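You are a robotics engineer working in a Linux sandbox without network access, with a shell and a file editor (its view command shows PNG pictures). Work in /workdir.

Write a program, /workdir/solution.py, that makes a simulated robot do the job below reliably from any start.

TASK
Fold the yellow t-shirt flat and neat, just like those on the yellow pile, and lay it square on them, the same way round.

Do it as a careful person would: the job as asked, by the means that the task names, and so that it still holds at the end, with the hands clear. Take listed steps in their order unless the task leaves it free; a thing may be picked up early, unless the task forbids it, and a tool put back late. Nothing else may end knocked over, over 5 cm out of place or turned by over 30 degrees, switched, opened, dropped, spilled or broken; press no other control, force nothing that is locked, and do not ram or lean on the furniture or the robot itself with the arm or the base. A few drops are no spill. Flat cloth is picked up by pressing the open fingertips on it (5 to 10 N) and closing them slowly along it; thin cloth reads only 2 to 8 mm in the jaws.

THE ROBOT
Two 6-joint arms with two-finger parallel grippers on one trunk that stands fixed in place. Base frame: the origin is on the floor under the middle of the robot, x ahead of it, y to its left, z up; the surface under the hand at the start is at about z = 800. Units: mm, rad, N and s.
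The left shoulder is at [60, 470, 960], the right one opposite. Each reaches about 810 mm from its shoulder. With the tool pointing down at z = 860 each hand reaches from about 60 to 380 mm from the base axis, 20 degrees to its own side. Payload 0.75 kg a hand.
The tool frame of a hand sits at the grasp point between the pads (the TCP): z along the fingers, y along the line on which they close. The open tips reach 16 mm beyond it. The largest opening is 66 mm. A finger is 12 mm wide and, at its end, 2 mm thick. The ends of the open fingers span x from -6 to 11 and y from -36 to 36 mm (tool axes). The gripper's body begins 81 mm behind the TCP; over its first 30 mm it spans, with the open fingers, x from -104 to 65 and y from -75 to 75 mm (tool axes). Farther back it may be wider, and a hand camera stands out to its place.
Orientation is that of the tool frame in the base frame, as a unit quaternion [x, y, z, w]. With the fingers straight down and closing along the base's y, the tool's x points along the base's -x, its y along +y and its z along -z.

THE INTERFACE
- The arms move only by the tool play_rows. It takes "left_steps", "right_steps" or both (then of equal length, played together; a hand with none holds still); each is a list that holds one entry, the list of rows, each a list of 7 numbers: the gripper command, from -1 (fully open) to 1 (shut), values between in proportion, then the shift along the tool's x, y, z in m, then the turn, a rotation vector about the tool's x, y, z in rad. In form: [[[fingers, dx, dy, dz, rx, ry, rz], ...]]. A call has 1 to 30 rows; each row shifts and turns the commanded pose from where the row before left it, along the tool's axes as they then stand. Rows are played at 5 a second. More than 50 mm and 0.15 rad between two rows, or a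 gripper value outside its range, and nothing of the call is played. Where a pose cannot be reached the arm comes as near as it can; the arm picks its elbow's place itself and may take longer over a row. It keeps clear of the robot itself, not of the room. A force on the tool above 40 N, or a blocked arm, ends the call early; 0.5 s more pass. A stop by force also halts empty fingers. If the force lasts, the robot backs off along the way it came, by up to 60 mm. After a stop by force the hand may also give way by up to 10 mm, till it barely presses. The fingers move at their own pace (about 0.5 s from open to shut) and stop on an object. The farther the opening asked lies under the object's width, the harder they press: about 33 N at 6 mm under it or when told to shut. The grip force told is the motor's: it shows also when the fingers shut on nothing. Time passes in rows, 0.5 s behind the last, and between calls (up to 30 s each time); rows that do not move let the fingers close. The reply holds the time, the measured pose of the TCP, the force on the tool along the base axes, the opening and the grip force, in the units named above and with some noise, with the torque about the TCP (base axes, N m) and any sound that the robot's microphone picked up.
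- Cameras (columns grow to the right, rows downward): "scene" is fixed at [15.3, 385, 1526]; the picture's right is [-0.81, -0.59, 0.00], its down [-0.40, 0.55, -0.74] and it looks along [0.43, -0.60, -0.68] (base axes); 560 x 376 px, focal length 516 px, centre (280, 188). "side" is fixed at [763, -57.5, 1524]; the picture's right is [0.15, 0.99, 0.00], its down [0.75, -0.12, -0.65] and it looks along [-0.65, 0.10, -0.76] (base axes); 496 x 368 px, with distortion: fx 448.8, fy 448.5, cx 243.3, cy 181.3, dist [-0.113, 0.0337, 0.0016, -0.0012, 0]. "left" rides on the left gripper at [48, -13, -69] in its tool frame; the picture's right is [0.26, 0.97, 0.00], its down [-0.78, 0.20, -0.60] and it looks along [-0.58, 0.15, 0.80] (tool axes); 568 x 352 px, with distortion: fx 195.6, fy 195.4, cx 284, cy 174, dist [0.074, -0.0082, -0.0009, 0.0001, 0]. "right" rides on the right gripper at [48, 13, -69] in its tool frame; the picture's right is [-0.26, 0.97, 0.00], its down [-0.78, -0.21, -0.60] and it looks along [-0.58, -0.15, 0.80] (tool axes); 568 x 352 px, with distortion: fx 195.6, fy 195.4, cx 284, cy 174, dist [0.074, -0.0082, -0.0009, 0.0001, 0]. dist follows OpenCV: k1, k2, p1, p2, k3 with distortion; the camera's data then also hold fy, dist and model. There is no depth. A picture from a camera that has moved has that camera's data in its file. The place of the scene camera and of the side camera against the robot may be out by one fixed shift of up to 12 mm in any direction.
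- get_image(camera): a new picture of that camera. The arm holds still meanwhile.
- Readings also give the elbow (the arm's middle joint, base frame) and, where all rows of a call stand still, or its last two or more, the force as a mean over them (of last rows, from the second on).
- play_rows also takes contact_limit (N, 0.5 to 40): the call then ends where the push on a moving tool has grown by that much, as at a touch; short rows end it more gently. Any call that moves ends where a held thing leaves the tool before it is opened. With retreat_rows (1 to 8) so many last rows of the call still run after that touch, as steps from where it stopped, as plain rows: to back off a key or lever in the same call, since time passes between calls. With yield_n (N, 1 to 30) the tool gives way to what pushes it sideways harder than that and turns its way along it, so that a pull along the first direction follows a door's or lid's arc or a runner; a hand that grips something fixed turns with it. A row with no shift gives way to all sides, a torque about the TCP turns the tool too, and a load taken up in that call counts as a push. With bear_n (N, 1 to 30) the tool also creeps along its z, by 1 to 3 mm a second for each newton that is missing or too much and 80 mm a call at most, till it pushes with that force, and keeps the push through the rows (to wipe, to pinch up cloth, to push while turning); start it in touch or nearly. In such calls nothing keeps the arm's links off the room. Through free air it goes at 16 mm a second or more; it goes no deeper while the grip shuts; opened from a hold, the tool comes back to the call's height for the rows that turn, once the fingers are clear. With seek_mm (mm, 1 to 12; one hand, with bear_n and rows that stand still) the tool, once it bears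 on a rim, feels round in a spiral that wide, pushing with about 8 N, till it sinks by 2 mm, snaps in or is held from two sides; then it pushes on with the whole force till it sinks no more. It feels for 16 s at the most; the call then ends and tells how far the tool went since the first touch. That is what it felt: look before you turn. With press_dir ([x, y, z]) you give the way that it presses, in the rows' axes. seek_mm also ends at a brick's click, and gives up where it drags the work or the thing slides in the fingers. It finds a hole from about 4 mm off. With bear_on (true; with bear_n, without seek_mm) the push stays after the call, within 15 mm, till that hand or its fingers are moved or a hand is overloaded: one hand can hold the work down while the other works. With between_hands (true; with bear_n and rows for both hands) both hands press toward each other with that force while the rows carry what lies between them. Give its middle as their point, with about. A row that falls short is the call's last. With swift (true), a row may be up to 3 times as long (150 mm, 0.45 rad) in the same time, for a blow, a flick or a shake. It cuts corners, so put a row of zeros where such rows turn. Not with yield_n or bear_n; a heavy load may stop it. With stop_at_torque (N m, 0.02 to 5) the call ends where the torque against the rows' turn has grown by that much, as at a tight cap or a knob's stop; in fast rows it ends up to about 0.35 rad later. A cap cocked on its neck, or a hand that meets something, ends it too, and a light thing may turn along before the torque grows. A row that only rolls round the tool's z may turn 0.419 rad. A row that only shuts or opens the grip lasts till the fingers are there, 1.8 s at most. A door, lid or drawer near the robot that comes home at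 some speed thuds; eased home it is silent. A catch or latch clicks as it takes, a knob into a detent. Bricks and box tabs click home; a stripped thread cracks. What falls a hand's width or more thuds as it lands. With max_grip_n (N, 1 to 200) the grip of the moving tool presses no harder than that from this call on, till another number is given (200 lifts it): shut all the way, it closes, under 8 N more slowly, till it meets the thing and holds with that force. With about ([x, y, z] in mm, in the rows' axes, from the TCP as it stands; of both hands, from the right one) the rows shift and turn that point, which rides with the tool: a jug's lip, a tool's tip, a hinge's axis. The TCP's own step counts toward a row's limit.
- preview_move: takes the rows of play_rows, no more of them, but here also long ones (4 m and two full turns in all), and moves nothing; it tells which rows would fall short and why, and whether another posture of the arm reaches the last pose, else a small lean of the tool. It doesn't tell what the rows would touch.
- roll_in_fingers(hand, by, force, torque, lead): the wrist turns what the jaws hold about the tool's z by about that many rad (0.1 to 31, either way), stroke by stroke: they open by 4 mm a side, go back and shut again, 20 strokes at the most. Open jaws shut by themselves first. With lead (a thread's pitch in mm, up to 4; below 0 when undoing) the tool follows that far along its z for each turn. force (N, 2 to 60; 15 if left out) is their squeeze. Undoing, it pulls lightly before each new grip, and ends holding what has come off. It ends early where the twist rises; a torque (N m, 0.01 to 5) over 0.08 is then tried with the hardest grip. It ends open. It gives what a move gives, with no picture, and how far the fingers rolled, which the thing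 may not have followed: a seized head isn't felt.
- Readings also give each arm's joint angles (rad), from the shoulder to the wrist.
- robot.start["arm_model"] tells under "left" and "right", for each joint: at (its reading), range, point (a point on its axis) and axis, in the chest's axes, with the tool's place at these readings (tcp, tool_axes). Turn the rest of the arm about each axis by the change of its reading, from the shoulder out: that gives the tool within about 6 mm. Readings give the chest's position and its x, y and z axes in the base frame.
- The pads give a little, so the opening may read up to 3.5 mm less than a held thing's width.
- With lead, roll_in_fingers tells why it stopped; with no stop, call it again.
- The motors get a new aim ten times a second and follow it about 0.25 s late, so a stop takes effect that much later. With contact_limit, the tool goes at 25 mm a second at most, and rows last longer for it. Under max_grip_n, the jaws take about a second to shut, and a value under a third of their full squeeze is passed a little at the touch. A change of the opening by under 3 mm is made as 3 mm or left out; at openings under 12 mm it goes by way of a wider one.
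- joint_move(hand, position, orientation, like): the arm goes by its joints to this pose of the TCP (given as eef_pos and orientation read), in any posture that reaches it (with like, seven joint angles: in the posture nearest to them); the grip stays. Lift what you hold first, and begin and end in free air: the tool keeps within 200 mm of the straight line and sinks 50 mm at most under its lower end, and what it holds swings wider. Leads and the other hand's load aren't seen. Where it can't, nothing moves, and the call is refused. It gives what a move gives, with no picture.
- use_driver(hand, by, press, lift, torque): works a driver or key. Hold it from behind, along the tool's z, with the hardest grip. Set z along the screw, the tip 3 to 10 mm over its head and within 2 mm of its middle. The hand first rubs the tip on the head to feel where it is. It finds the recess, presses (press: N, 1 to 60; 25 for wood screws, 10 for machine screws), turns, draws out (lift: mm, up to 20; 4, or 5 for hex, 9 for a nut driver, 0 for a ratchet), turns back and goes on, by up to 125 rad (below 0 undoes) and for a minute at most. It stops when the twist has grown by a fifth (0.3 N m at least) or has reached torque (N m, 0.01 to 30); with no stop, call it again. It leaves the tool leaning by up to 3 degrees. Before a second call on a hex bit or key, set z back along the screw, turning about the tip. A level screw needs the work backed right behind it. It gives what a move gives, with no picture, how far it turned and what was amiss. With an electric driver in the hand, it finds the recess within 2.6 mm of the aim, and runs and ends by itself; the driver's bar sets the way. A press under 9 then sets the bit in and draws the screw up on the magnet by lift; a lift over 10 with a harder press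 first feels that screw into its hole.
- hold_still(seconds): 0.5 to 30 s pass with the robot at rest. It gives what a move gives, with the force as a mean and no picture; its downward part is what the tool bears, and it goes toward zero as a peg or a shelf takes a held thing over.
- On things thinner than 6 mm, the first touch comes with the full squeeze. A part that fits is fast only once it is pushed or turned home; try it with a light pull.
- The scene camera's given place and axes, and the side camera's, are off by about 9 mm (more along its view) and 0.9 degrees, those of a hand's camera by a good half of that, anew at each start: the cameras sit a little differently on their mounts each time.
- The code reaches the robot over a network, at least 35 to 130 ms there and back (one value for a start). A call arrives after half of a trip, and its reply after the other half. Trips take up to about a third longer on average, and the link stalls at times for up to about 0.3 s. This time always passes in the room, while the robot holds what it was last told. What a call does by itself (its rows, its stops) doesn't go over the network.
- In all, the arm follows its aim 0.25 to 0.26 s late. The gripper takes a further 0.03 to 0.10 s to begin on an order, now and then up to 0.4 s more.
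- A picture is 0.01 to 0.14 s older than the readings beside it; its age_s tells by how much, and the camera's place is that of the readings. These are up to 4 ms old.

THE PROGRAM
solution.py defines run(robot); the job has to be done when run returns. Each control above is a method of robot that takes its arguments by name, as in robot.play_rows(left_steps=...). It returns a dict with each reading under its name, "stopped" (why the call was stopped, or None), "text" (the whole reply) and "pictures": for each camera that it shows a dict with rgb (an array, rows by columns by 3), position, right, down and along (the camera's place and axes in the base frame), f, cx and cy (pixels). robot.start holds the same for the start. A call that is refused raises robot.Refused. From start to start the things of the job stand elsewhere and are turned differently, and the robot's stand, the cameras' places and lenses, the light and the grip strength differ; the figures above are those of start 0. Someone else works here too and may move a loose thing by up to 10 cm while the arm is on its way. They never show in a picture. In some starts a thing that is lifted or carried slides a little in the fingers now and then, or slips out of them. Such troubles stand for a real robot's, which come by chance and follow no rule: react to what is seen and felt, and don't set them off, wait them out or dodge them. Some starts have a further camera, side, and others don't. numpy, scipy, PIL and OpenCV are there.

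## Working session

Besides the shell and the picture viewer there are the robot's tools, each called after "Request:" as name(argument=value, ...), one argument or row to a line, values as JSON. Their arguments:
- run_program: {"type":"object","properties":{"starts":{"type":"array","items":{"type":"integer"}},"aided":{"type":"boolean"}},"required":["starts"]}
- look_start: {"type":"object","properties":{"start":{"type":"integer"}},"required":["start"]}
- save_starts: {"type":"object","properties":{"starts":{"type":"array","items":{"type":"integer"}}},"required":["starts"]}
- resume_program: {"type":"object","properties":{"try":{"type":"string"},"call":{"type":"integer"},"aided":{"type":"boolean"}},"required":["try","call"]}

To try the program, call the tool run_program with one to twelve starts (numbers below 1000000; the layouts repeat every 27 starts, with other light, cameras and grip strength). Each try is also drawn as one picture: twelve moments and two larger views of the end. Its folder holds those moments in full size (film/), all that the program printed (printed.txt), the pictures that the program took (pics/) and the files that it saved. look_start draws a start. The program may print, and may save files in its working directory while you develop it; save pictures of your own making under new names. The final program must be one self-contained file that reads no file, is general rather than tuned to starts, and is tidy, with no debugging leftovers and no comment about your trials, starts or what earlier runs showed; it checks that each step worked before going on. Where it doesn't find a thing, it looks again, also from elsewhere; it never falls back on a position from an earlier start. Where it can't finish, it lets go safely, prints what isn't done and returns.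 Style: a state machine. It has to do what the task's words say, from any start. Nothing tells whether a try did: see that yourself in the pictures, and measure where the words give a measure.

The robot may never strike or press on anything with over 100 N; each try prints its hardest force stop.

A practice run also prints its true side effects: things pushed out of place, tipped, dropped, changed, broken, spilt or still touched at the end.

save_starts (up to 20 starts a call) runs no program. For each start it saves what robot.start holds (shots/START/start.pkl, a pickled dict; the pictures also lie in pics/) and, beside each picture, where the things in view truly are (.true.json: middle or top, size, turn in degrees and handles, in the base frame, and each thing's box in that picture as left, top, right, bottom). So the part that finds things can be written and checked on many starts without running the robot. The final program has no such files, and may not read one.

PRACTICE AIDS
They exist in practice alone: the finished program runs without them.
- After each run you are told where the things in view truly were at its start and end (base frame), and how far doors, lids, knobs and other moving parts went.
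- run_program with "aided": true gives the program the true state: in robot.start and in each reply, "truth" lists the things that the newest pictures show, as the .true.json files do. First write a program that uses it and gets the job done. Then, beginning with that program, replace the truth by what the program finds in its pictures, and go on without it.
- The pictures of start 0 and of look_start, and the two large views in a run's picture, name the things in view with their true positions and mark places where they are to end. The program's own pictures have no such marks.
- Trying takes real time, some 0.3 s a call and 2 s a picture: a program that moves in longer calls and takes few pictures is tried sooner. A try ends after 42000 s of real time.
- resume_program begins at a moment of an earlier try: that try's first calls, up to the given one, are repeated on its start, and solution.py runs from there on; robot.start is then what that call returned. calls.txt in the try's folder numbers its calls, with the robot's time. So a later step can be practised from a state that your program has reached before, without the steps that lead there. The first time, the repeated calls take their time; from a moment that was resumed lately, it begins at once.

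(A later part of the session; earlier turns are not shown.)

```bash
cd /workdir; cat src/e_job.py
```

```text
# ---------------------------------------------------------------- the job

FOLDED_WIDTH, FOLDED_LENGTH = 215.0, 244.0
FLAP = (BODY_WIDTH - FOLDED_WIDTH) / 2
PILE_TOP = TABLE + 50
HEAP_AREA, FLAT_AREA = 70000.0, 175000.0
ALL_LAYERS = 4.1
TIME_LIMIT, REFOLDING_TIME, MOST_TROUBLES = 900.0, 290.0, 16

# Where the hands hold a side, in its own axes.
CORNER_HOLD, CUFF_HOLD = np.array([20.0, -26.0]), CUFF_TOP - (7.0, 29.0)
# Trailing a shirt that hangs by one end: how far the hand is to its own side, how high, and how it leans.
TRAIL = ((0, 575, 80), (90, 520, 65), (230, 400, 40), (360, 275, 15))
# Laying a shirt that hangs by one side; first the hem's hand, then the cuff's.
# Lifting it and lowering it before the bench: how far the hands are beyond the bench's edge, and how high.
HOIST = (((130, 290), (150, 300)), ((40, 500), (40, 525)))
LOWER = (((-45, 480), (-45, 515)), ((-45, 150), (-45, 205)))
# Drawing it over the edge, then dropping that side or folding it in: how far the hands are beyond the fold, and how high.
DRAW = (((-280, 135), (-270, 200)), ((-50, 140), (25, 215)))
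DROP = (((0, 75), (45, 140)), ((18, 32), (55, 90)))
TUCK = (((-2, 70), (38, 128)), ((3, 42), (5, 112)), ((-15, 36), (-55, 85)), ((-35, 26), (-102, 30)))
# Laying the folded shirt: the hands' distance from its fold and their height, as shares of its length, and how far it is over.
LAY = ((0.02, 0.97, 0.55), (0.28, 0.8, 0.66), (0.58, 0.55, 0.8), (0.82, 0.33, 0.93), (0.97, 0.18, 1.0))


def farthest_left(x):
    """How far to the left the right hand can hold cloth up."""
    return SHOULDER['right'][1] + np.sqrt(765.0 ** 2 - (x - SHOULDER['right'][0]) ** 2)


def skew_of(along):
    """How far a shirt is turned from lying across the bench with its collar to the right."""
    return wrap(heading(along) + 90)


def tip_grasp(patch, tip):
    way = patch.pointing(tip)
    return Grasp(tip - way * 32, way)


class Job:
    """The state machine: each state is a method that returns the next one's name, or raises Trouble."""

    def __init__(self, robot):
        self.arms = Arms(robot)
        self.edge = None
        self.shirt = self.box = self.side = self.end = self.grasps = None
        self.board = self.home = self.pile = None
        self.holder, self.holds_end, self.hang = 'right', True, 1.0
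        self.face_up = self.tucked = self.fetched = self.stacked = self.neat = False
        self.lays = self.crossings = self.troubles = 0
        self.failed, self.missed = None, []

    def run(self):
        state = 'calibrate'
        while state != 'done':
            state = self.step(state)

    def step(self, state):
        """Runs one state. An outline that is too odd to measure counts as a trouble too."""
        now = self.arms.reading['time_s']
        if state not in ('give_up', 'report') and not self.stacked and now > TIME_LIMIT:
            return 'give_up'
        print(f'{now:.0f} s: {state}')
        try:
            return getattr(self, state)()
        except (Trouble, IndexError, ValueError, cv2.error) as trouble:
            print(f'   {trouble}')
            self.arms.forget_queue()
            self.failed, self.troubles = state, self.troubles + 1
            if state == 'give_up':
                return 'report'
            return 'recover' if self.troubles < MOST_TROUBLES else 'give_up'

    # ------------------------------------------------------------ looking

    def survey(self, thorough=False, height=TABLE + 4):
        """Looks at the work area, from a second place too where the shirt's outline is hidden."""
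        views = []
        for stand in (mirrored(self.edge - 10, 135, 1165, 0, 3), mirrored(self.edge + 110, 200, 1115, -90, 5)):
            views += self.arms.views(stand)
            patches = self.shirt_patches(views)
            if patches and patches[0].hidden < 0.01 and not thorough:
                break
        return self.find_shirt(views, height)

    def circle(self, hand, place, z, count=3):
        """Views of a place from up to three sides."""
        side = SIDE[hand]
        stands = ((-110.0, 0.0, 0.0), (10.0, 75.0, -90.0), (10.0, -35.0, 80.0))[:count]
        return [self.arms.views({hand: placed(hand, min(place[0] + dx, 560.0), place[1] + side * dy, z, side * yaw)})[0]
                for dx, dy, yaw in stands]

    def shirt_patches(self, views, height=TABLE + 4):
        """The cloth on the bench, leaving out the pile and what it hides."""
        pile = Box(self.board.point(0.0, -60.0), self.board.along, BOARD_LENGTH + 80, BOARD_WIDTH + 90)
        return Sight(views, Grid(self.edge - 40, self.edge + 540, -520, 460, 2.0), height).patches(outside=pile)

    def find_shirt(self, views, height=TABLE + 4):
        patches = self.shirt_patches(views, height)
        if not patches or patches[0].area > 1.2 * FLAT_AREA:
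            raise Trouble('the shirt cannot be made out')
        self.shirt = patches[0]
        return self.shirt

    def locate_board(self, near):
        """Finds the board from above a place; where it does not show there, from more sides and farther up."""
        self.arms.to({'left': placed('left', self.edge + 20, 440, 1100)}, FAST)
        for height, count in ((1150.0, 1), (1170.0, 3), (1260.0, 3)):
            board, match = find_board(self.circle('right', near, height, count), self.grid_round(near))
            if match > 0.35:
                self.board = board
                return
        raise Trouble('the board with the pile is not in view')

    def grid_round(self, place):
        return Grid(self.edge - 140, 850, place[1] - 330, place[1] + 330, 2.0)

    def find_pile(self, top=PILE_TOP - 6):
        """The outline of what lies on the board."""
        self.arms.to({'left': placed('left', self.edge + 20, 440, 1100)}, FAST)
        near = self.board.centre
        patches = Sight(self.circle('right', near, 1150.0), self.grid_round(near), top).patches()
        if not patches:
            raise Trouble('the pile is not in view')
        return min(patches, key=lambda patch: np.linalg.norm(patch.centre - near))

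    # ------------------------------------------------------------ spreading the shirt

    def calibrate(self):
        """Looks over the bench from many sides: this tells the arms' offsets, the bench's edge, the pile and the shirt."""
        stands = [(310, 135, 1165, 0, 10), (420, 200, 1090, -90, 0), (420, 200, 1190, -165, 30),
                  (460, 160, 1000, -30, 0), (400, 240, 1060, 50, 0), (380, 560, 1090, 0, 0)]
        aside = 25 * (self.troubles % 3)
        views = [view for x, y, z, *turned in stands for view in self.arms.views(mirrored(x, y + aside, z + aside, *turned))]
        self.arms.calibration = Calibration()
        if self.arms.calibration.solve(views) < 300:
            raise Trouble('the pictures of the bench do not agree')
        self.board, match = find_board(views, Grid(250, 850, -900, -250, 2.0))
        if match < 0.35:
            raise Trouble('the pile is not in view')
        self.edge = find_edge(views[:8])
        self.find_shirt(views)
        return 'pick_up'

    def handle(self):
        """Which hand picks the crumpled shirt up, and where: by an end if one is known, else by the flap that sticks out most."""
        shirt = self.shirt
        flaps = [(end, way) for end, way, _ in shirt.flaps()] + [(shirt.tip(way), way) for way in (-LEFT, -AHEAD, LEFT)]
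        if self.end is not None:
            flaps.sort(key=lambda flap: np.linalg.norm(flap[0] - self.end) > 70)
        for end, way in flaps:
            grasp = Grasp(end - way * 40, way, span=60.0)
            fresh = all(np.linalg.norm(end - missed) > 40 for missed in self.missed)
            for hand in (self.holder, OTHER[self.holder]):
                if fresh and grasp.spot[0] > self.edge + 10 and pinch_options(hand, grasp):
                    self.missed.append(end)
                    self.holds_end |= self.end is not None and np.linalg.norm(end - self.end) <= 70
                    return hand, grasp
        self.missed = []
        raise Trouble('no part of the shirt is within reach')

    def pick_up(self):
        """Pinches the shirt with one hand; a heap gets a look from near by first."""
        arms = self.arms
        if self.shirt.area < HEAP_AREA:
            looker = 'right' if self.shirt.centre[1] < 60 else 'left'
            arms.to(self.aside(OTHER[looker]), FAST)
            self.find_shirt(self.circle(looker, self.shirt.centre, 1070.0))
        self.holder, grasp = self.handle()
        arms.to(self.aside(OTHER[self.holder]), FAST)
        pinch(arms, {self.holder: grasp}, hover=60.0)
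        arms.shift([self.holder], rise=150.0, speed=FAST)
        self.turn_flap(grasp)
        self.missed, self.end, self.hang = [], None, 1.0
        return 'trail'

    def aside(self, hand):
        return {hand: placed(hand, self.edge + 60, SIDE[hand] * 330, 1100)}

    def turn_flap(self, grasp):
        """Raises the holding hand over the middle of the bench, turned so that the end it holds points ahead and outward."""
        hand, x = self.holder, self.edge + 150
        yaw = comfortable(hand, (x, SIDE[hand] * 120), self.arms.goal[hand].yaw + SIDE[hand] * 40 - heading(grasp.way))
        self.arms.to({hand: placed(hand, x, SIDE[hand] * 60, 1180, yaw, 30, SHUT)}, FAST)

    def trail(self):
        """Lets the shirt hang from one hand and trails its lowest tip out on the bench."""
        arms, hand, x = self.arms, self.holder, self.edge + 150
        yaw = comfortable(hand, (x, SIDE[hand] * 120), arms.goal[hand].yaw)
        poses = [{hand: placed(hand, x, SIDE[hand] * (aside * self.hang - 30), TABLE + height * self.hang, yaw, lean * self.hang, SHUT)}
                 for aside, height, lean in TRAIL]
        arms.to(self.aside(OTHER[hand]), FAST).to(poses[0], FAST).wait(2).play()
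        check_hold(arms, [hand])
        for pose in poses[1:]:
            arms.to(pose, STEADY + 80)
        self.lays = self.crossings = 0
        return 'take_tail'

    def take_tail(self):
        """Pinches the trailing tip, which is one of the shirt's ends, with the other hand."""
        arms, holder, hand = self.arms, self.holder, OTHER[self.holder]
        views = self.circle(hand, (self.edge + 150, SIDE[hand] * 40), 1060.0, 2)
        check_hold(arms, [holder])
        tail = self.find_shirt(views)
        tip = tail.tip(LEFT * SIDE[hand])
        grasp = tip_grasp(tail, tip)
        if self.hang > 0.6 and (SIDE[hand] * tip[1] < -130 or not pinch_options(hand, grasp)):
            self.hang *= 0.72
            return 'trail'
        pinch(arms, {hand: grasp})
        check_hold(arms, HANDS)
        arms.shift([hand], rise=60.0)
        if self.holds_end:
            self.holds_end = False
            return 'spread'
        arms.to({holder: arms.goal[holder].at((self.edge + 150, SIDE[holder] * 240), 1060.0)}).wait()
        arms.shift([holder], grip=OPEN).wait(2).shift([holder], LEFT * SIDE[holder] * 80, 60.0)
        self.holder, self.holds_end, self.hang = hand, True, 1.0
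        self.turn_flap(grasp)
        return 'trail'

    def spread(self):
        """Draws the shirt taut between the hands and lays it away from the robot, easing off so that it does not snap back."""
        arms = self.arms
        board = max(self.board.point(ahead, BOARD_WIDTH / 2)[1] for ahead in (0.0, BOARD_LENGTH / 2))
        middle = np.clip(board + 325, -25.0, 0.0)

        def hold(ahead, height, half, slant=0.0):
            return {hand: placed(hand, self.edge + ahead + SIDE[hand] * slant, middle + SIDE[hand] * half, TABLE + height, 0, 10, SHUT)
                    for hand in HANDS}

        arms.to(hold(130, 310, 205), FAST)
        for half in np.arange(232.0, 290.0, 14.0):
            arms.to(hold(90, 390, half), FAST).wait(2).play()
            check_hold(arms, HANDS)
            pull = (arms.force('right')[1] - arms.force('left')[1]) / 2
            if pull > 6.5:
                break
        half -= 4 * np.clip(pull - 4.0, 0.0, 6.0)
        nearer = 0.3 * max(self.edge - 270, 0.0)
        for ahead, height, slack in ((-35, 365, 0), (90, 255, 0), (245, 160, 4), (355, 32, 16)):
            arms.to(hold(ahead - nearer, height, half - slack, 18.0), STEADY + 60)
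        let_go(arms, {hand: LEFT * SIDE[hand] for hand in HANDS}).play()
        return 'assess'

    def within_grasp(self, grasps):
        return all(grasp.spot[0] > self.edge + 8 and pinch_options(hand, grasp) for hand, grasp in grasps.items())

    def sides_seen(self):
        """The sides that show in the outline: whole ones, those beside the hem, and those of which only a near sleeve shows."""
        shirt = self.shirt
        whole = [side for side in find_sides(shirt, SIDE_LINE, ARMPIT) if side.misfit < 8]
        hem = find_sides(shirt, HEM_LINE, (180.0, 0.0))[0]
        sleeves = [side for side in find_sides(shirt, SLEEVE_LINE, COLLAR_END, SHOULDER_SLANT)
                   if side.misfit < 8 and np.ptp(shirt.outline[:, 1]) > 420 and side.place(CUFF_TOP)[0] < shirt.centre[0] - 80
                   and abs(wrap(heading(side.along) + (140 if side.is_right else -140))) < 20]
        return whole, [hem, hem.opposite()] if hem.misfit < 9 else [], sleeves

    def crosswise(self, by_hem, sleeves):
        """Two ends to spread the shirt by, where it lies with its hem near or with its collar to the left."""
        for side in by_hem:
            if side.is_right and 45 < skew_of(side.along) < 135:
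                yield {'left': self.side_grasps(side.opposite())['left'], 'right': self.side_grasps(side)['right']}
        for side in sleeves:
            if not side.is_right:
                yield {'left': tip_grasp(self.shirt, self.shirt.tip(direction(60))), 'right': self.side_grasps(side)['right']}

    def assess(self):
        """Looks how the shirt lies and picks the step that brings it on."""
        shirt = self.survey(thorough=self.tucked)
        tucked, self.tucked = self.tucked, False
        whole, by_hem, sleeves = self.sides_seen()
        self.grasps = next(filter(self.within_grasp, self.crosswise(by_hem, sleeves)), None)
        if self.grasps and self.crossings < 3:
            return 'cross'
        sides = whole + by_hem + sleeves
        handy = [side for side in sides if -100 < skew_of(side.along) < 120 and self.within_grasp(self.side_grasps(side))]
        if handy:
            self.side = handy[0]
            self.face_up = shirt.print_near(self.side.place(PRINT), 55)[1] > 0.034
            LOG('   side', len(whole), len(by_hem), len(sleeves), np.round([self.side.misfit, skew_of(self.side.along), 1000 * shirt.print_near(self.side.place(PRINT), 55)[1]], 1))
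            if tucked and not self.face_up and self.lies_smooth():
                return 'fold_near'
            rolled_under = self.lays > 0 and self.side.local(self.hem_corner(self.side))[0] > 45
            LOG('   corner', self.side.local(self.hem_corner(self.side)), 'area', shirt.area)
            if self.lays < 4 + self.face_up and not rolled_under:
< truncated lines 290-410 >
...f.survey(True, height).box(-LEFT)
        LOG('   square', box.centre, np.round([skew_of(box.along), box.length, box.width, 100 * self.shirt.area / box.length / box.width], 1))
        return (abs(box.length - length) < slack and abs(box.width - FOLDED_WIDTH - 1) < 22
                and self.shirt.area > 0.85 * box.length * box.width and abs(skew_of(box.along)) < 20)

    def check_strip(self):
        return 'fold_half' if self.is_square(BODY_LENGTH, 30, TABLE + 7) else 'assess'

    def corner(self, way, across, inset):
        """The point of an end of the strip or pack that lies so far inside one of its sides."""
        side = self.shirt.end(across, self.box.centre + way * (self.box.length / 2 - 40))
        return self.shirt.end(way, side - across * inset)

    def fold_half(self):
        """Lifts the hem by its corners, which draws the strip to the left, and lays it on the shoulders."""
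        arms, way, far = self.arms, -self.box.along, left_of(self.box.along)
        spots = pinch(arms, {'left': Grasp(self.corner(way, far, 22.0) - way * 18, way, 0, 45.0, (0, 0), (6.0, 12.0), 6.0),
                             'right': Grasp(self.corner(way, -far, 28.0) - way * 19, way, 0, 45.0, (20, 40), meet=6.0)})
        middle, line = (spots['left'] + spots['right']) / 2, spots['left'] - spots['right']
        xs = {hand: middle[0] + SIDE[hand] * (np.linalg.norm(line) + 3) / 2 for hand in HANDS}
        held = {hand: arms.goal[hand]._replace(yaw=arms.goal[hand].yaw - heading(line)) for hand in HANDS}
        top = farthest_left(xs['right'])
        breadth = sum(self.shoulders(self.shirt, middle[0], across)[1] for across in (AHEAD, -AHEAD))

        def hold(y, height, share, lag=0.0, ahead=0.0):
            poses = {hand: pose.at((xs[hand] + ahead, y), TABLE + height, yaw=pose.yaw + min(share, 0.5) * (folded_over(pose, LEFT) - pose.yaw))
                     for hand, pose in held.items()}
            forward, upward = direction(180 * share)
            return {**poses, 'left': poses['left'].moved(-LEFT * lag * forward, -lag * upward)}

        arms.shift(HANDS, rise=40.0)
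        arms.to(hold((middle[1] + top) / 2, 170, 0.3, PAR('up', 0.0))).to(hold(top, 315, 0.5, PAR('up', 0.0))).wait().play()
        check_hold(arms, HANDS)
        LOG('   flare', self.shoulders(self.shirt, middle[0], AHEAD)[1] - breadth / 2 + 4, 'breadth', breadth, 'middle', middle)
        for back, height, share in ((4, 260, 0.5), (70, 190, 0.6), (130, 135, 0.8)):
            arms.to(hold(top - back, height, share, PAR('down', 16.0), PAR('ff', 0.0)), STEADY - 40)
        arms.wait().play()
        check_hold(arms, HANDS)
        collar, side = self.shoulders(self.look_under_hem(middle[0], top - 252), middle[0], AHEAD)
        ahead = side - breadth / 2 + 4
        ahead = np.clip(ahead, -40.0, 40.0) if abs(ahead) < 60 else 0.0
        LOG('   collar', collar, 'expected', top - 252, 'side', side, 'ahead', ahead)
        arms.to(hold(collar + 86, 88, 0.9, 12.0, ahead), SLOW + 40).to(hold(collar + 52, 52, 1.0, 4.0, ahead), SLOW).wait().play()
        check_hold(arms, HANDS)
        release_flap(arms, -LEFT).play()
        return 'check_pack'

    def look_under_hem(self, x, y):
        """The collar's end of the strip, seen past the hem that the hands hold."""
        patches = Sight([self.arms.view(hand) for hand in HANDS], Grid(x - 160, x + 190, y - 80, y + 100, 2.0), TABLE + 7).patches(1500.0)
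        if not patches:
            raise Trouble('the shoulders are not in view')
        return patches[0]

    @staticmethod
    def shoulders(patch, x, across):
        """The y of the collar's tips, and how far from an x the shoulder behind them reaches along a direction."""
        collar = patch.outline[:, 1].min()
        return collar, np.median(patch.profile(across, (x, collar), np.arange(32.0, 60.0, 4.0) * across[0]))

    def check_pack(self):
        if self.is_square(FOLDED_LENGTH + 10, 24, TABLE + 13):
            return 'fetch_pile'
        return 'clear_pile' if self.fetched else 'assess'

    # ------------------------------------------------------------ stacking

    def slide_board(self, goal, slack, leftmost=-60.0):
        """Pushes the board, looking after each push, until it lies at a goal (x, y, heading)."""
        for _ in range(8):
            push = plan_push(self.board, np.array(goal), slack, self.edge, leftmost)
            LOG('   board', self.board.centre, round(heading(self.board.along)), 'goal', np.array(goal), 'push', push and np.array(push[3:]), push and push.board())
            if push is None:
                return
            push_board(self.arms, push, self.edge)
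            self.locate_board(push.board()[:2])
        raise Trouble('the board with the pile does not go to its place')

    def slide_home(self):
        self.locate_board(self.board.centre)
        self.slide_board((*self.home.centre, heading(self.home.along)), (28.0, 28.0, 17.0))
        self.fetched = False

    def fetch_pile(self):
        """Slides the board with the pile to where both hands reach it."""
        self.locate_board(self.board.centre)
        if not self.fetched:
            self.home, self.fetched = self.board, True
        collar = self.shirt.outline[:, 1].min()
        y = collar - 40 - BOARD_WIDTH / 2
        x = np.clip(395 + 1.5 * (y + 205), self.edge + 50, max(self.edge + 50, 395))
        self.slide_board((x, y, 0.0), (20.0, 13.0, 10.0), collar - 25)
        self.pile = self.find_pile().box(self.board.along)
        return 'stack'

    def take_corner(self, hand, spot, askew):
        """Pinches a corner of the pack's open end, turned so far toward its side; once lifted, it has to be as thick as all layers."""
        arms, way = self.arms, direction(heading(self.box.along) - SIDE[hand] * askew)
        spot = pinch(arms, {hand: Grasp(spot, way, 0, 64.0, (0, 20 * (hand == 'right')), (8.0, 21.0), -7.0)})[hand]
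        arms.to({hand: arms.goal[hand].at(arms.goal[hand].place, TABLE + 32)}, SLOW).wait().play()
        if arms.opening(hand) < ALL_LAYERS:
            raise Trouble(f'the {hand} hand holds only the upper layers')
        return spot

    def stack(self):
        """Lifts the folded shirt by the corners of its open end and lays it on the pile, face up.

        A pinch pushes the lower layers in a little, so the left hand draws them taut before the right one takes hold.
        """
        arms, pack, pile, far = self.arms, self.box, self.pile, left_of(self.box.along)
        spots = {'left': self.corner(pack.along, -far, 40.0) - pack.along * 46, 'right': self.corner(pack.along, far, 38.0) - pack.along * 43}
        askew = {'left': np.interp(spots['left'][0] - self.edge, (40.0, 63.0), (30.0, 60.0)), 'right': 0.0}
        spots['left'] = self.take_corner('left', spots['left'], askew['left']) - far * askew['left'] / 4.4
        arms.to({'left': arms.goal['left'].at(spots['left'], TABLE + 26).leaning(far * 40 + pack.along * 13)}).play()
        spots['right'] = self.take_corner('right', spots['right'], askew['right'])
        middle, half = (spots['left'] + spots['right']) / 2, (spots['right'] - spots['left']) @ far / 2 + 8
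        hangs = {hand: pack.length / 2 + pack.local(spots[hand])[0] + 8 for hand in HANDS}
        hangs['left'] += (60 - askew['left']) / 3 + PAR('lead', 0.0)
        fold = pile.point(-FOLDED_LENGTH / 2 - 2, -pack.local(middle)[1] - 11)
        twist = wrap(heading(pile.along) - heading(-pack.along))

        def hold(place, z, turned, flipped, ahead=0.0, height=0.0):
            along, poses = direction(heading(-pack.along) + twist * turned), {}
            for hand in HANDS:
                inward = -SIDE[hand] * left_of(along)
                lean = inward * (12 + 0.6 * askew[hand]) + along * 60 * (0.5 - flipped)
                yaw = heading(along) - 90 + SIDE[hand] * askew[hand] * (2 * flipped - 1)
                poses[hand] = Pose(*(place - inward * half + along * ahead * hangs[hand]), z + height * hangs[hand], yaw, *lean, SHUT)
            return poses

        arms.to(hold(middle - pack.along * 45, TABLE, 0.1, 0.3, height=0.8))
        arms.to(hold(middle - pack.along * 45, PILE_TOP + 50, 0.3, 0.5, height=1.0))
        arms.to(hold(fold, PILE_TOP + 35, 1.0, 0.5, height=1.0), STEADY - 60).wait(2).play()
        check_hold(arms, HANDS)
        for ahead, height, flipped in LAY:
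            arms.to(hold(fold, PILE_TOP, 1.0, flipped, ahead, height), SLOW + 20)
        arms.wait().play()
        check_hold(arms, HANDS)
        away = {hand: -unit(arms.goal[hand].lean) for hand in HANDS}
        arms.to({hand: arms.goal[hand].moved(away[hand] * 8, grip=28.0) for hand in HANDS}).wait()
        arms.to({hand: arms.goal[hand].moved(away[hand] * 50, 16.0) for hand in HANDS}, SLOW)
        arms.to({hand: arms.goal[hand].moved(away[hand] * 15, 70.0) for hand in HANDS}).play()
        return 'pat'

    def over_pile(self, along, across, z, yaw=0.0, grip=OPEN):
        return {'right': Pose(*self.pile.point(along, across), PILE_TOP + z, heading(self.pile.along) + yaw, grip=grip)}

    def pat(self):
        """Pats the side folds flat with the fingertips."""
        arms = self.arms
        spots = [(along, 70.0 * side) for side in (-1, 1) for along in (-88.0, -44.0, 4.0, 56.0)[::side]]
        arms.to({'left': placed('left', self.edge + 20, 440, 1100), **self.over_pile(60.0, -70.0, 130, grip=36.0)}, FAST)
        for along, across in spots:
            above, down = (self.over_pile(along, across, z, grip=36.0) for z in (54, 6))
            arms.to(above).to(down, SLOW).wait().to(above, SLOW)
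        arms.play()
        return PAR('after_pat', 'square_up')

    def square_up(self):
        """Nudges what hangs over the pile's sides back in."""
        arms = self.arms
        for side in (1, -1):
            edge = side * (FOLDED_WIDTH / 2 + 6) + 2.5
            arms.to(self.over_pile(0.0, edge + side * 38, 70, 90))
            for along in (0.0, 70.0):
                beside = self.over_pile(along, edge + side * 38, -6, 90)
                arms.to(beside).to(self.over_pile(along, edge, -6, 90), SLOW).wait().to(beside, SLOW)
            arms.shift(['right'], rise=80.0)
        arms.play()
        return 'inspect'

    def inspect(self):
        """Checks that the shirt shows its print and keeps to the pile's edges; if not, it is folded anew while there is time."""
        stack = self.find_pile(PILE_TOP + 10)
        over = self.pile.beyond(stack.outline).max()
        print(f'   the shirt reaches {over:.0f} mm over the edges of the pile')
        LOG('   inspect', round(over), stack.print_near(self.pile.point(-30.0), 70), self.pile, stack.box(self.pile.along))
        self.neat = over < 27 and stack.print_near(self.pile.point(-30.0), 70)[1] > 0.025
        self.stacked = self.neat or self.arms.reading['time_s'] > TIME_LIMIT - REFOLDING_TIME
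        return 'put_back' if self.stacked else 'clear_pile'

    def put_back(self):
        """Slides the board to where it stood."""
        self.slide_home()
        return 'report' if self.stacked else 'assess'

    def report(self):
        """Tells what is done and what is not."""
        if self.neat:
            print('The shirt lies folded on the pile.')
        else:
            print('Not done: the shirt does not lie neatly folded on the pile.')
        if self.fetched:
            print('Not done: the board with the pile is not back in its place.')
        return 'done'

    # ------------------------------------------------------------ when something went wrong

    def beside_pile(self):
        """Whether the shirt lies on the bench, clear of the board."""
        patches = self.shirt_patches(self.arms.views(mirrored(self.edge - 10, 135, 1165, 0, 3)))
        return bool(patches) and patches[0].area > 25000 and self.board.beyond(patches[0].outline).min() > 5

    def clear_pile(self):
        """Takes the shirt off the pile and the board, so that it can be folded anew."""
        stack = self.find_pile(PILE_TOP)
        if self.beside_pile():
            return 'put_back'
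        beyond = self.board.beyond(stack.outline)
        end = stack.outline[np.argmax(beyond)]
        grasp = tip_grasp(stack, end)
        if beyond.max() < 80 or end[0] < self.edge or not pinch_options('right', grasp):
            grasp = Grasp(stack.centre, LEFT, span=OPEN, meet=OPEN / 2, floor=PILE_TOP + 8)
        self.arms.to({'left': placed('left', self.edge + 20, 440, 1100)}, FAST)
        pinch(self.arms, {'right': grasp})
        self.arms.shift(['right'], rise=120.0).play()
        self.set_down(self.free_hands())
        return 'put_back'

    def free_hands(self):
        """Opens the hands and takes them aside, but for one that holds the shirt up; returns that one."""
        arms = self.arms
        raised = [hand for hand in HANDS if arms.goal[hand].grip == SHUT and arms.opening(hand) >= HELD
                  and arms.actual(hand).z > TABLE + 70]
        carrier = raised[-1] if raised else None
        empty = [hand for hand in HANDS if hand != carrier]
        arms.to({hand: arms.goal[hand].moved(rise=6.0, grip=max(arms.goal[hand].grip, 45.0)) for hand in empty}).wait(2)
        arms.to({hand: arms.goal[hand].moved(rise=max(1010 - arms.goal[hand].z, 0.0)) for hand in empty})
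        arms.to({hand: placed(hand, 330, SIDE[hand] * 420, 1130) for hand in empty}, FAST)
        if carrier:
            arms.to({carrier: arms.goal[carrier].moved(rise=max(1250 - arms.goal[carrier].z, 0.0))}, FAST)
        arms.play()
        return carrier

    def set_down(self, carrier):
        """Lays the shirt that a hand holds up in the work area and lets it go."""
        if carrier:
            x, y = 0.7 * self.edge + 245, 90.0 if self.fetched else 0.0
            yaw = comfortable(carrier, (x, y), self.arms.goal[carrier].yaw)
            self.arms.to({carrier: placed(carrier, x, y, 1320, yaw, 70, SHUT)}).wait(2)
            self.arms.to({carrier: placed(carrier, x, y - 20, TABLE + 110, yaw, 30, SHUT)})
            let_go(self.arms, {carrier: -outward(carrier, (x, y))}).play()

    def recover(self):
        """Frees the hands and goes on from what is to be seen."""
        carrier = self.free_hands()
        self.tucked = False
        if carrier and not self.fetched and self.failed not in ('trail', 'take_tail'):
            self.holder, self.holds_end, self.hang = carrier, True, 1.0
            return 'trail'
        self.set_down(carrier)
        if self.shirt is None:
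            return 'calibrate'
        if not self.fetched:
            return 'assess'
        self.locate_board(self.board.centre)
        if self.stacked:
            return 'put_back'
        return 'check_pack' if self.beside_pile() else 'clear_pile'

    def give_up(self):
        """Lets go and puts the board back."""
        self.set_down(self.free_hands())
        if self.fetched:
            self.slide_home()
        return 'report'


def run(robot):
    Job(robot).run()
```

Request:
resume_program(
  try="runs/041_start419",
  call=79,
  aided=true,
)

```text
start 419: the program ran to its end; ended at 246 s after 61 calls; force stops 0; side effects: shirt board was pushed out of place; picture: runs/047_start419/film.png
truly, at the start (base frame, mm): yellow t-shirt middle [519.0, -148.0, 832.0], its own corners (two of the hem, then the upper outer ends) [[493.0, -93.0, 801.0], [545.0, -139.0, 801.0], [520.0, -255.0, 804.0], [486.0, -180.0, 801.0]], the middle of its top edge [488.0, -166.0, 859.0], 18% lying open; unstapled canvas middle [420.0, 500.0, 810.0], turned 90.0 degrees
truly, at the end (base frame, mm): yellow t-shirt middle [393.0, -186.0, 862.0], its own corners (two of the hem, then the upper outer ends) [[485.0, -109.0, 861.0], [517.0, -220.0, 861.0], [442.0, -150.0, 860.0], [382.0, -196.0, 860.0]], the middle of its top edge [506.0, -185.0, 858.0], 28% lying open; folded yellow t-shirt middle [392.0, -181.0, 840.0], turned -85.0 degrees; unstapled canvas middle [420.0, 500.0, 810.0], turned 90.0 degrees; folded yellow t-shirt middle [394.0, -187.0, 819.0], turned -88.0 degrees; shirt board middle [391.0, -188.0, 804.0], turned -87.0 degrees; staple gun lever middle [625.0, 527.0, 937.0], turned to -0.0 degrees (shut 0.0, open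 22.0)
truly, parts that move: hair dryer switch turns from -12 (shut) to 12 (open) degrees: -12 at the start, -12 to -12 on the way, -12 at the end; staple gun lever turns from 0 (shut) to 22 (open) degrees: -0 at the start, -0 to -0 on the way, -0 at the end; sharpener button slides from 0 (shut) to 4 (open) mm: -0 at the start, -0 to -0 on the way, -0 at the end; shavings tray slides from 0 (shut) to 55 (open) mm: 0 at the start, 0 to 0 on the way, 0 at the end
PAR {'up': 10, 'down': 15, 'ff': 12, 'lead': 7, 'pat': 1, 'after_pat': 'inspect', 'until': 'put_back'}
121 s: fold_half
136 fold_half | 136 s: check_pack
141 check_pack | 141 s: fetch_pile
174 fetch_pile | 174 s: stack
202 stack | 202 s: pat
216 pat | 216 s: inspect
   the shirt reaches 12 mm over the edges of the pile
223 inspect |    the shirt reaches 12 mm over the edges of the pile
```

```bash
cd /workdir; ls runs/047_start419; cat runs/047_start419/printed.txt | tail -40; ls runs/046b_start419; cat tools/sv.py
```

```text
cal.pk
calls.txt
film
film.png
log.txt
par.json
pics
printed.txt
s000_fold_half.pk
s009_check_pack.pk
s015_fetch_pile.pk
s031_stack.pk
s043_pat.pk
s046_inspect.pk
s052_put_back.pk
s061_end.pk
solution.py
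v001_fold_half_left.pkl
v002_fold_half_right.pkl
v003_check_pack_left.pkl
v004_check_pack_right.pkl
v005_check_pack_left.pkl
v006_check_pack_right.pkl
v007_fetch_pile_right.pkl
v008_fetch_pile_right.pkl
v009_fetch_pile_right.pkl
v010_fetch_pile_right.pkl
v011_fetch_pile_right.pkl
v012_fetch_pile_right.pkl
v013_inspect_right.pkl
v014_inspect_right.pkl
v015_inspect_right.pkl
v016_after_right.pkl
v017_after_right.pkl
v018_after_right.pkl
PAR {'up': 10, 'down': 15, 'ff': 12, 'lead': 7, 'pat': 1, 'after_pat': 'inspect', 'until': 'put_back'}
121 s: fold_half
136 fold_half | 136 s: check_pack
141 check_pack | 141 s: fetch_pile
174 fetch_pile | 174 s: stack
202 stack | 202 s: pat
216 pat | 216 s: inspect
   the shirt reaches 12 mm over the edges of the pile
223 inspect |    the shirt reaches 12 mm over the edges of the pile
cal.pk
v007_fetch_pile_right.pkl
v008_fetch_pile_right.pkl
v009_fetch_pile_right.pkl
v010_fetch_pile_right.pkl
v011_fetch_pile_right.pkl
v012_fetch_pile_right.pkl
v016_inspect_right.pkl
v017_inspect_right.pkl
v018_inspect_right.pkl
"""sv.py globs: final stacks (dev or tidy runs): three views and the height map"""
_a=__import__('sys').argv; __name__='m'
exec(open('/workdir/tools/tv.py').read())
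def height(V,st,G):
    zs=np.arange(846,905,1.5); S=[]; T=[]
    for v in V:
        g=np.log(v.rgb[...,:2].sum(-1)+10); T.append(np.dstack([cv2.GaussianBlur(g,(0,0),0.8)-cv2.GaussianBlur(g,(0,0),4),cv2.erode(v.rgb.max(-1),np.ones((13,13)))]))
    B=lambda a:cv2.GaussianBlur(a,(0,0),8/G.step)
    for z in zs:
        F=[v.flatten(t,G,z) for v,t in zip(V,T)]; F=[(np.tanh(f[...,0]/.03),(s&(f[...,1]>45)).astype(np.float32)) for f,s in F]; s=0; w=0
        for a,b in((0,1),(0,2),(1,2)):
            m=F[a][1]*F[b][1]; s=s+B(m)*B(F[a][0]*F[b][0]*m)/np.sqrt(B(F[a][0]**2*m)*B(F[b][0]**2*m)+1e-6); w=w+B(m)
        S.append(s/(w+.05))
    S=np.array(S); return zs[S.argmax(0)],morph(G.fill(st.outline),cv2.MORPH_ERODE,14/G.step)&(S.max(0)>0.35)
ims=[];lab=[]
for pat in _a[1].split(','):
  for d in sorted(glob.glob('/workdir/runs/'+pat)):
    F=sorted(glob.glob(d+'/v*inspect*'))[-3:]
    if F: C=calib(d); V=[C.correct(load(f)) for f in F]; VP=[C.correct(load(f)) for f in sorted(glob.glob(d+'/v*fetch_pile*'))[-3:]]
    else:
        C=cal(d); Gs=groups(d); I=[i for i,g in enumerate(Gs) if g[0]=='inspect']
        if not I: continue
        V=[C.correct(loadp(f)) for f in Gs[I[-1]][2][-3:]]; VP=[C.correct(loadp(f)) for f in [g for g in Gs[:I[-1]] if g[0]=='fetch_pile'][-1][2][-3:]]
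    G0=Grid(130,850,-520,130,2.); b=find_board(VP,G0)[0]
    pile=min(Sight(VP,G0,844).patches(),key=lambda p:np.linalg.norm(p.centre-b.centre)).box(b.along)
    st=min(Sight(V,G0,860).patches(),key=lambda p:np.linalg.norm(p.centre-b.centre)); L=pile.local(st.outline); own=st.box(pile.along)
    c=pile.centre; G=Grid(c[0]-150,c[0]+150,c[1]-145,c[1]+145,float(_a[2]) if len(_a)>2 else 0.9); H,M=height(V,st,G)
    print(os.path.basename(d),'beyond far/near/left/right',np.array([L[:,0].max()-122,-L[:,0].min()-122,L[:,1].max()-107.5,-L[:,1].min()-107.5]).round(),
          'own box',round(own.length),round(own.width),'turn',round(heading(own.along)-heading(pile.along)),'fill',round(st.area/own.length/own.width,2),'top 5/50/95',np.percentile(H[M],(5,50,95)).round())
    for v in V[1:]:
        im=photo([v],G,865); draw(im,G,rect(Box(c,pile.along,244,215))); ims.append(im); lab.append(os.path.basename(d).replace('start',''))
    im=cv2.applyColorMap(np.clip((H-850)*255/50,0,255).astype(np.uint8),cv2.COLORMAP_JET)[...,::-1].copy(); im[~M]=60; ims.append(im); lab.append('')
sheet(ims,6,'/workdir/view/a.png',lab)
```

View /workdir/runs/047_start419/film.png

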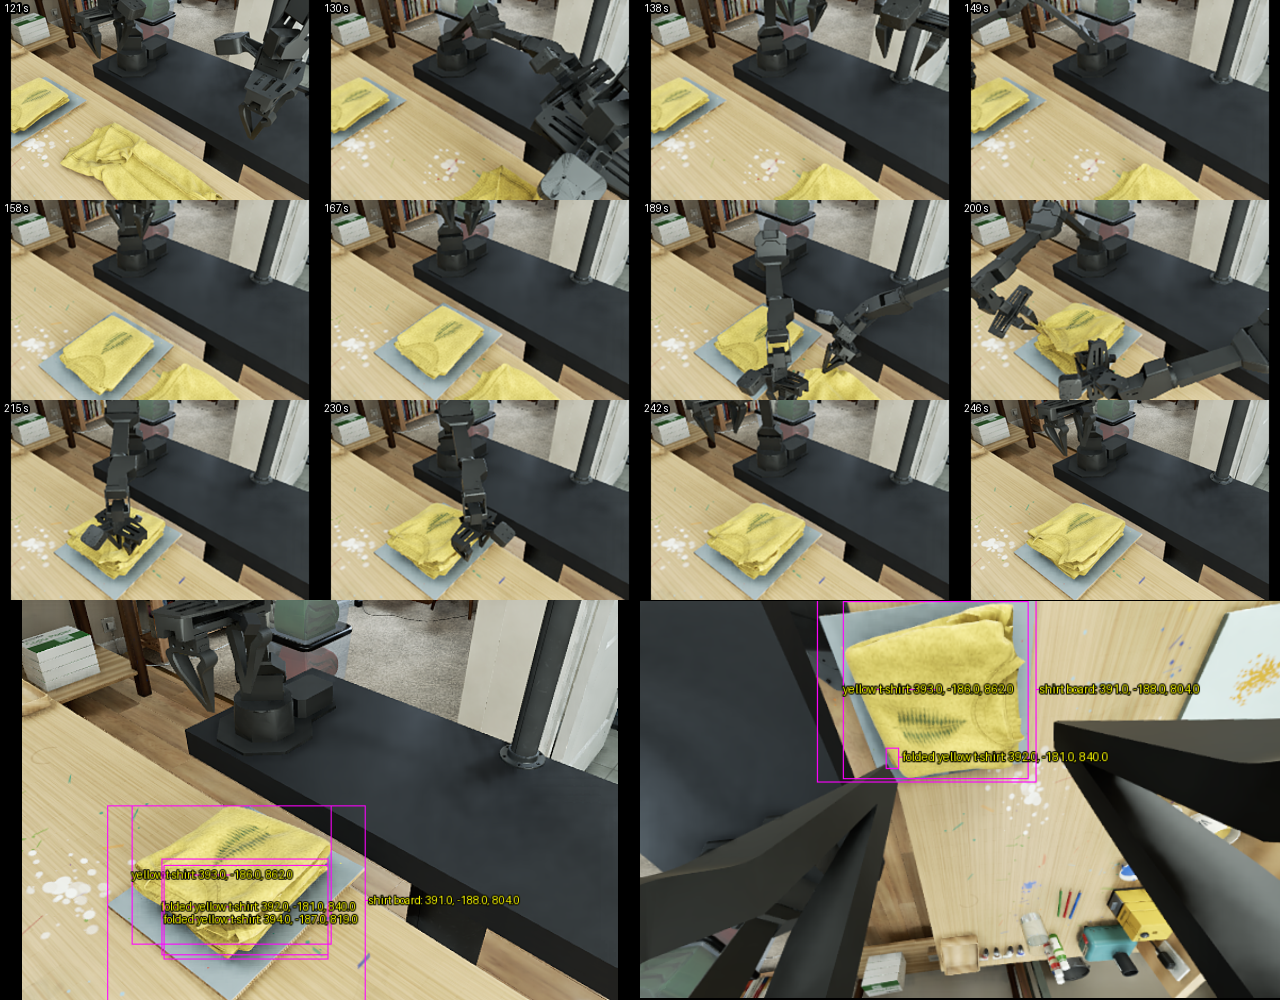

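```bash
cd /workdir; export OMP_NUM_THREADS=1; mkdir -p runs/047b_start419; cp runs/047_start419/cal.pk runs/047_start419/v*fetch_pile* runs/047b_start419/; for i in 16 17 18; do cp runs/047_start419/v0${i}_after_right.pkl runs/047b_start419/v0${i}_inspect_right.pkl; done; time python3 tools/sv.py '047_*,047b*,046_*,046b*'; ls -la --time-style=full-iso runs/047_start419 | head -20; cat runs/047_start419/log.txt | tail -30
```

```text
047_start419 beyond far/near/left/right [ 6. -6.  2. 11.] own box 241 228 turn 1 fill 0.9 top 5/50/95 [862. 870. 879.]
047b_start419 beyond far/near/left/right [ 6. -6.  2.  9.] own box 241 227 turn 1 fill 0.9 top 5/50/95 [862. 870. 880.]
046_start419 beyond far/near/left/right [ 4. -5.  9. 11.] own box 242 236 turn 2 fill 0.9 top 5/50/95 [861. 872. 890.]
046b_start419 beyond far/near/left/right [ 4. -6. 11.  9.] own box 243 235 turn 0 fill 0.91 top 5/50/95 [860. 872. 882.]
total 12556
drwxr-xr-x   4 agent agent    4096 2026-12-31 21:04:11.980684732 +0000 .
drwxr-xr-x 168 agent agent    4096 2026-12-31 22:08:13.856512198 +0000 ..
-rw-r--r--   1 agent agent     389 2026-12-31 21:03:38.304479158 +0000 cal.pk
-rw-r--r--   1 agent agent    2899 1970-01-01 00:00:00.000000000 +0000 calls.txt
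drwxr-xr-x   2 agent agent    4096 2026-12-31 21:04:11.960684733 +0000 film
-rw-r--r--   1 agent agent 1700794 1970-01-01 00:00:00.000000000 +0000 film.png
-rw-r--r--   1 agent agent   10509 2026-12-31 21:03:38.305245714 +0000 log.txt
-rw-r--r--   1 agent agent      98 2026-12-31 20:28:10.461380791 +0000 par.json
drwxr-xr-x   2 agent agent    4096 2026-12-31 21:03:38.103921840 +0000 pics
-rw-r--r--   1 agent agent     389 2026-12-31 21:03:38.256686246 +0000 printed.txt
-rw-r--r--   1 agent agent   11849 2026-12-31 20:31:29.947447778 +0000 s000_fold_half.pk
-rw-r--r--   1 agent agent   11880 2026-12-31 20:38:07.828007461 +0000 s009_check_pack.pk
-rw-r--r--   1 agent agent    8650 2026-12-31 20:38:31.318255281 +0000 s015_fetch_pile.pk
-rw-r--r--   1 agent agent    8917 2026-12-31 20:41:15.167661154 +0000 s031_stack.pk
-rw-r--r--   1 agent agent    8945 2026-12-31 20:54:53.261373391 +0000 s043_pat.pk
-rw-r--r--   1 agent agent    8919 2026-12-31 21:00:06.189565771 +0000 s046_inspect.pk
-rw-r--r--   1 agent agent    8920 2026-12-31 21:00:37.710348044 +0000 s052_put_back.pk
-rw-r--r--   1 agent agent    8915 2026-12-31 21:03:38.300686244 +0000 s061_end.pk
-rw-r--r--   1 agent agent   95028 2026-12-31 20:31:27.505744472 +0000 solution.py
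      r [438, -117, 904, 4, 0, 0] err=[ 1.1 -0.1  4.1] F=[ 0.7  0.  -2.1] open=35.5   
== inspect call 46 t 216.0
   truth [[485, -109, 861], [517, -220, 861], [442, -150, 860], [382, -196, 860]] neck [506.0, -185.0, 858.0] top 885.0 corners [[270, -103, 863], [306, -290, 863], [520, -282, 852], [490, -71, 867]]
   board truth [391.0, -188.0, 804.0] 3.0 top [392.0, -181.0, 840.0] -85.0 seen (array([ 390. , -193.2]), 3)
  #47 rows=7 t=217.9 dt=1.9 wall=1725
      r [280, -193, 1150, 0, 0, 0] err=[0.2 0.4 2. ] F=[ 0.8  0.1 -1.9] open=65.5   
  #49 rows=8 t=220.2 dt=2.3 wall=1735
      r [400, -268, 1150, 90, 0, 0] err=[-1.3 -1.1  2.4] F=[-3.2 -2.4 -2.5] open=65.5   
  #51 rows=13 t=223.4 dt=3.2 wall=1748
      r [400, -158, 1150, -80, 4, 4] err=[-0.6 -0.5  5.1] F=[-2.4 -3.9 -4.3] open=65.5   
   inspect 12 (array([ 356. , -203.2]), 0.0569748729467392) Box(centre=array([ 387.5, -190.7]), along=array([1. , 0.1]), length=np.float64(235.37075879937493), width=np.float64(210.75364343899167)) Box(centre=array([ 394.2, -195.4]), along=array([1. , 0.1]), length=np.float64(241.5971617530726), width=np.float64(228.19751875465738))
== put_back call 52 t 223.4
   truth [[485, -109, 861], [517, -220, 861], [442, -150, 860], [382, -196, 860]] neck [506.0, -185.0, 858.0] top 885.0 corners [[270, -103, 863], [306, -290, 863], [520, -282, 852], [490, -71, 867]]
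   board truth [391.0, -188.0, 804.0] 3.0 top [392.0, -181.0, 840.0] -85.0 seen (array([ 390. , -193.2]), 3)
  #53 rows=28 t=230.0 dt=6.6 wall=1791
      r [378, -56, 844, 94, 0, 0] err=[0.3 1.1 2.5] F=[-2.3 -3.4 -0.3] open=65.5   
  #54 rows=28 t=236.3 dt=6.3 wall=1862
      r [465, -296, 844, 94, 0, 0] err=[1.1 3.  2.2] F=[-3.2 -0.8  0. ] open=65.5   
  #55 rows=5 t=237.9 dt=1.6 wall=1902
      r [468, -334, 924, 94, 0, 0] err=[-1.6  5.1 -1.8] F=[ 0.   0.  -1.7] open=65.5   
  #56 rows=9 t=240.2 dt=2.3 wall=1909
      r [280, -193, 1150, 0, 0, 0] err=[-0.2  3.5  5.2] F=[-1.3 -2.6 -2.2] open=65.5   
  #58 rows=8 t=242.5 dt=2.3 wall=1917
      r [400, -268, 1150, 90, 0, 0] err=[-0.1  1.6  1.1] F=[-3.7 -1.2 -3.5] open=65.5   
  #60 rows=13 t=245.8 dt=3.3 wall=1928
      r [400, -158, 1150, -80, 4, 4] err=[ 1.  -0.9  3. ] F=[-3.5 -3.2 -3.6] open=65.5   
   inspect 12 (array([ 356. , -203.2]), 0.056038182228803635) Box(centre=array([ 387.5, -190.7]), along=array([1. , 0.1]), length=np.float64(235.37075879937493), width=np.float64(210.75364343899167)) Box(centre=array([ 394.4, -195.9]), along=array([1. , 0.1]), length=np.float64(241.94654161038784), width=np.float64(227.47012138809882))
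== end call 61 t 245.8
   truth [[485, -109, 861], [517, -220, 861], [442, -150, 860], [382, -196, 860]] neck [506.0, -185.0, 858.0] top 884.0 corners [[270, -103, 863], [306, -290, 863], [519, -281, 851], [491, -71, 866]]
   board truth [391.0, -188.0, 804.0] 3.0 top [392.0, -181.0, 840.0] -85.0 seen (array([ 390. , -193.2]), 3)
real	0m10.277s
user	0m9.836s
sys	0m0.300s
```

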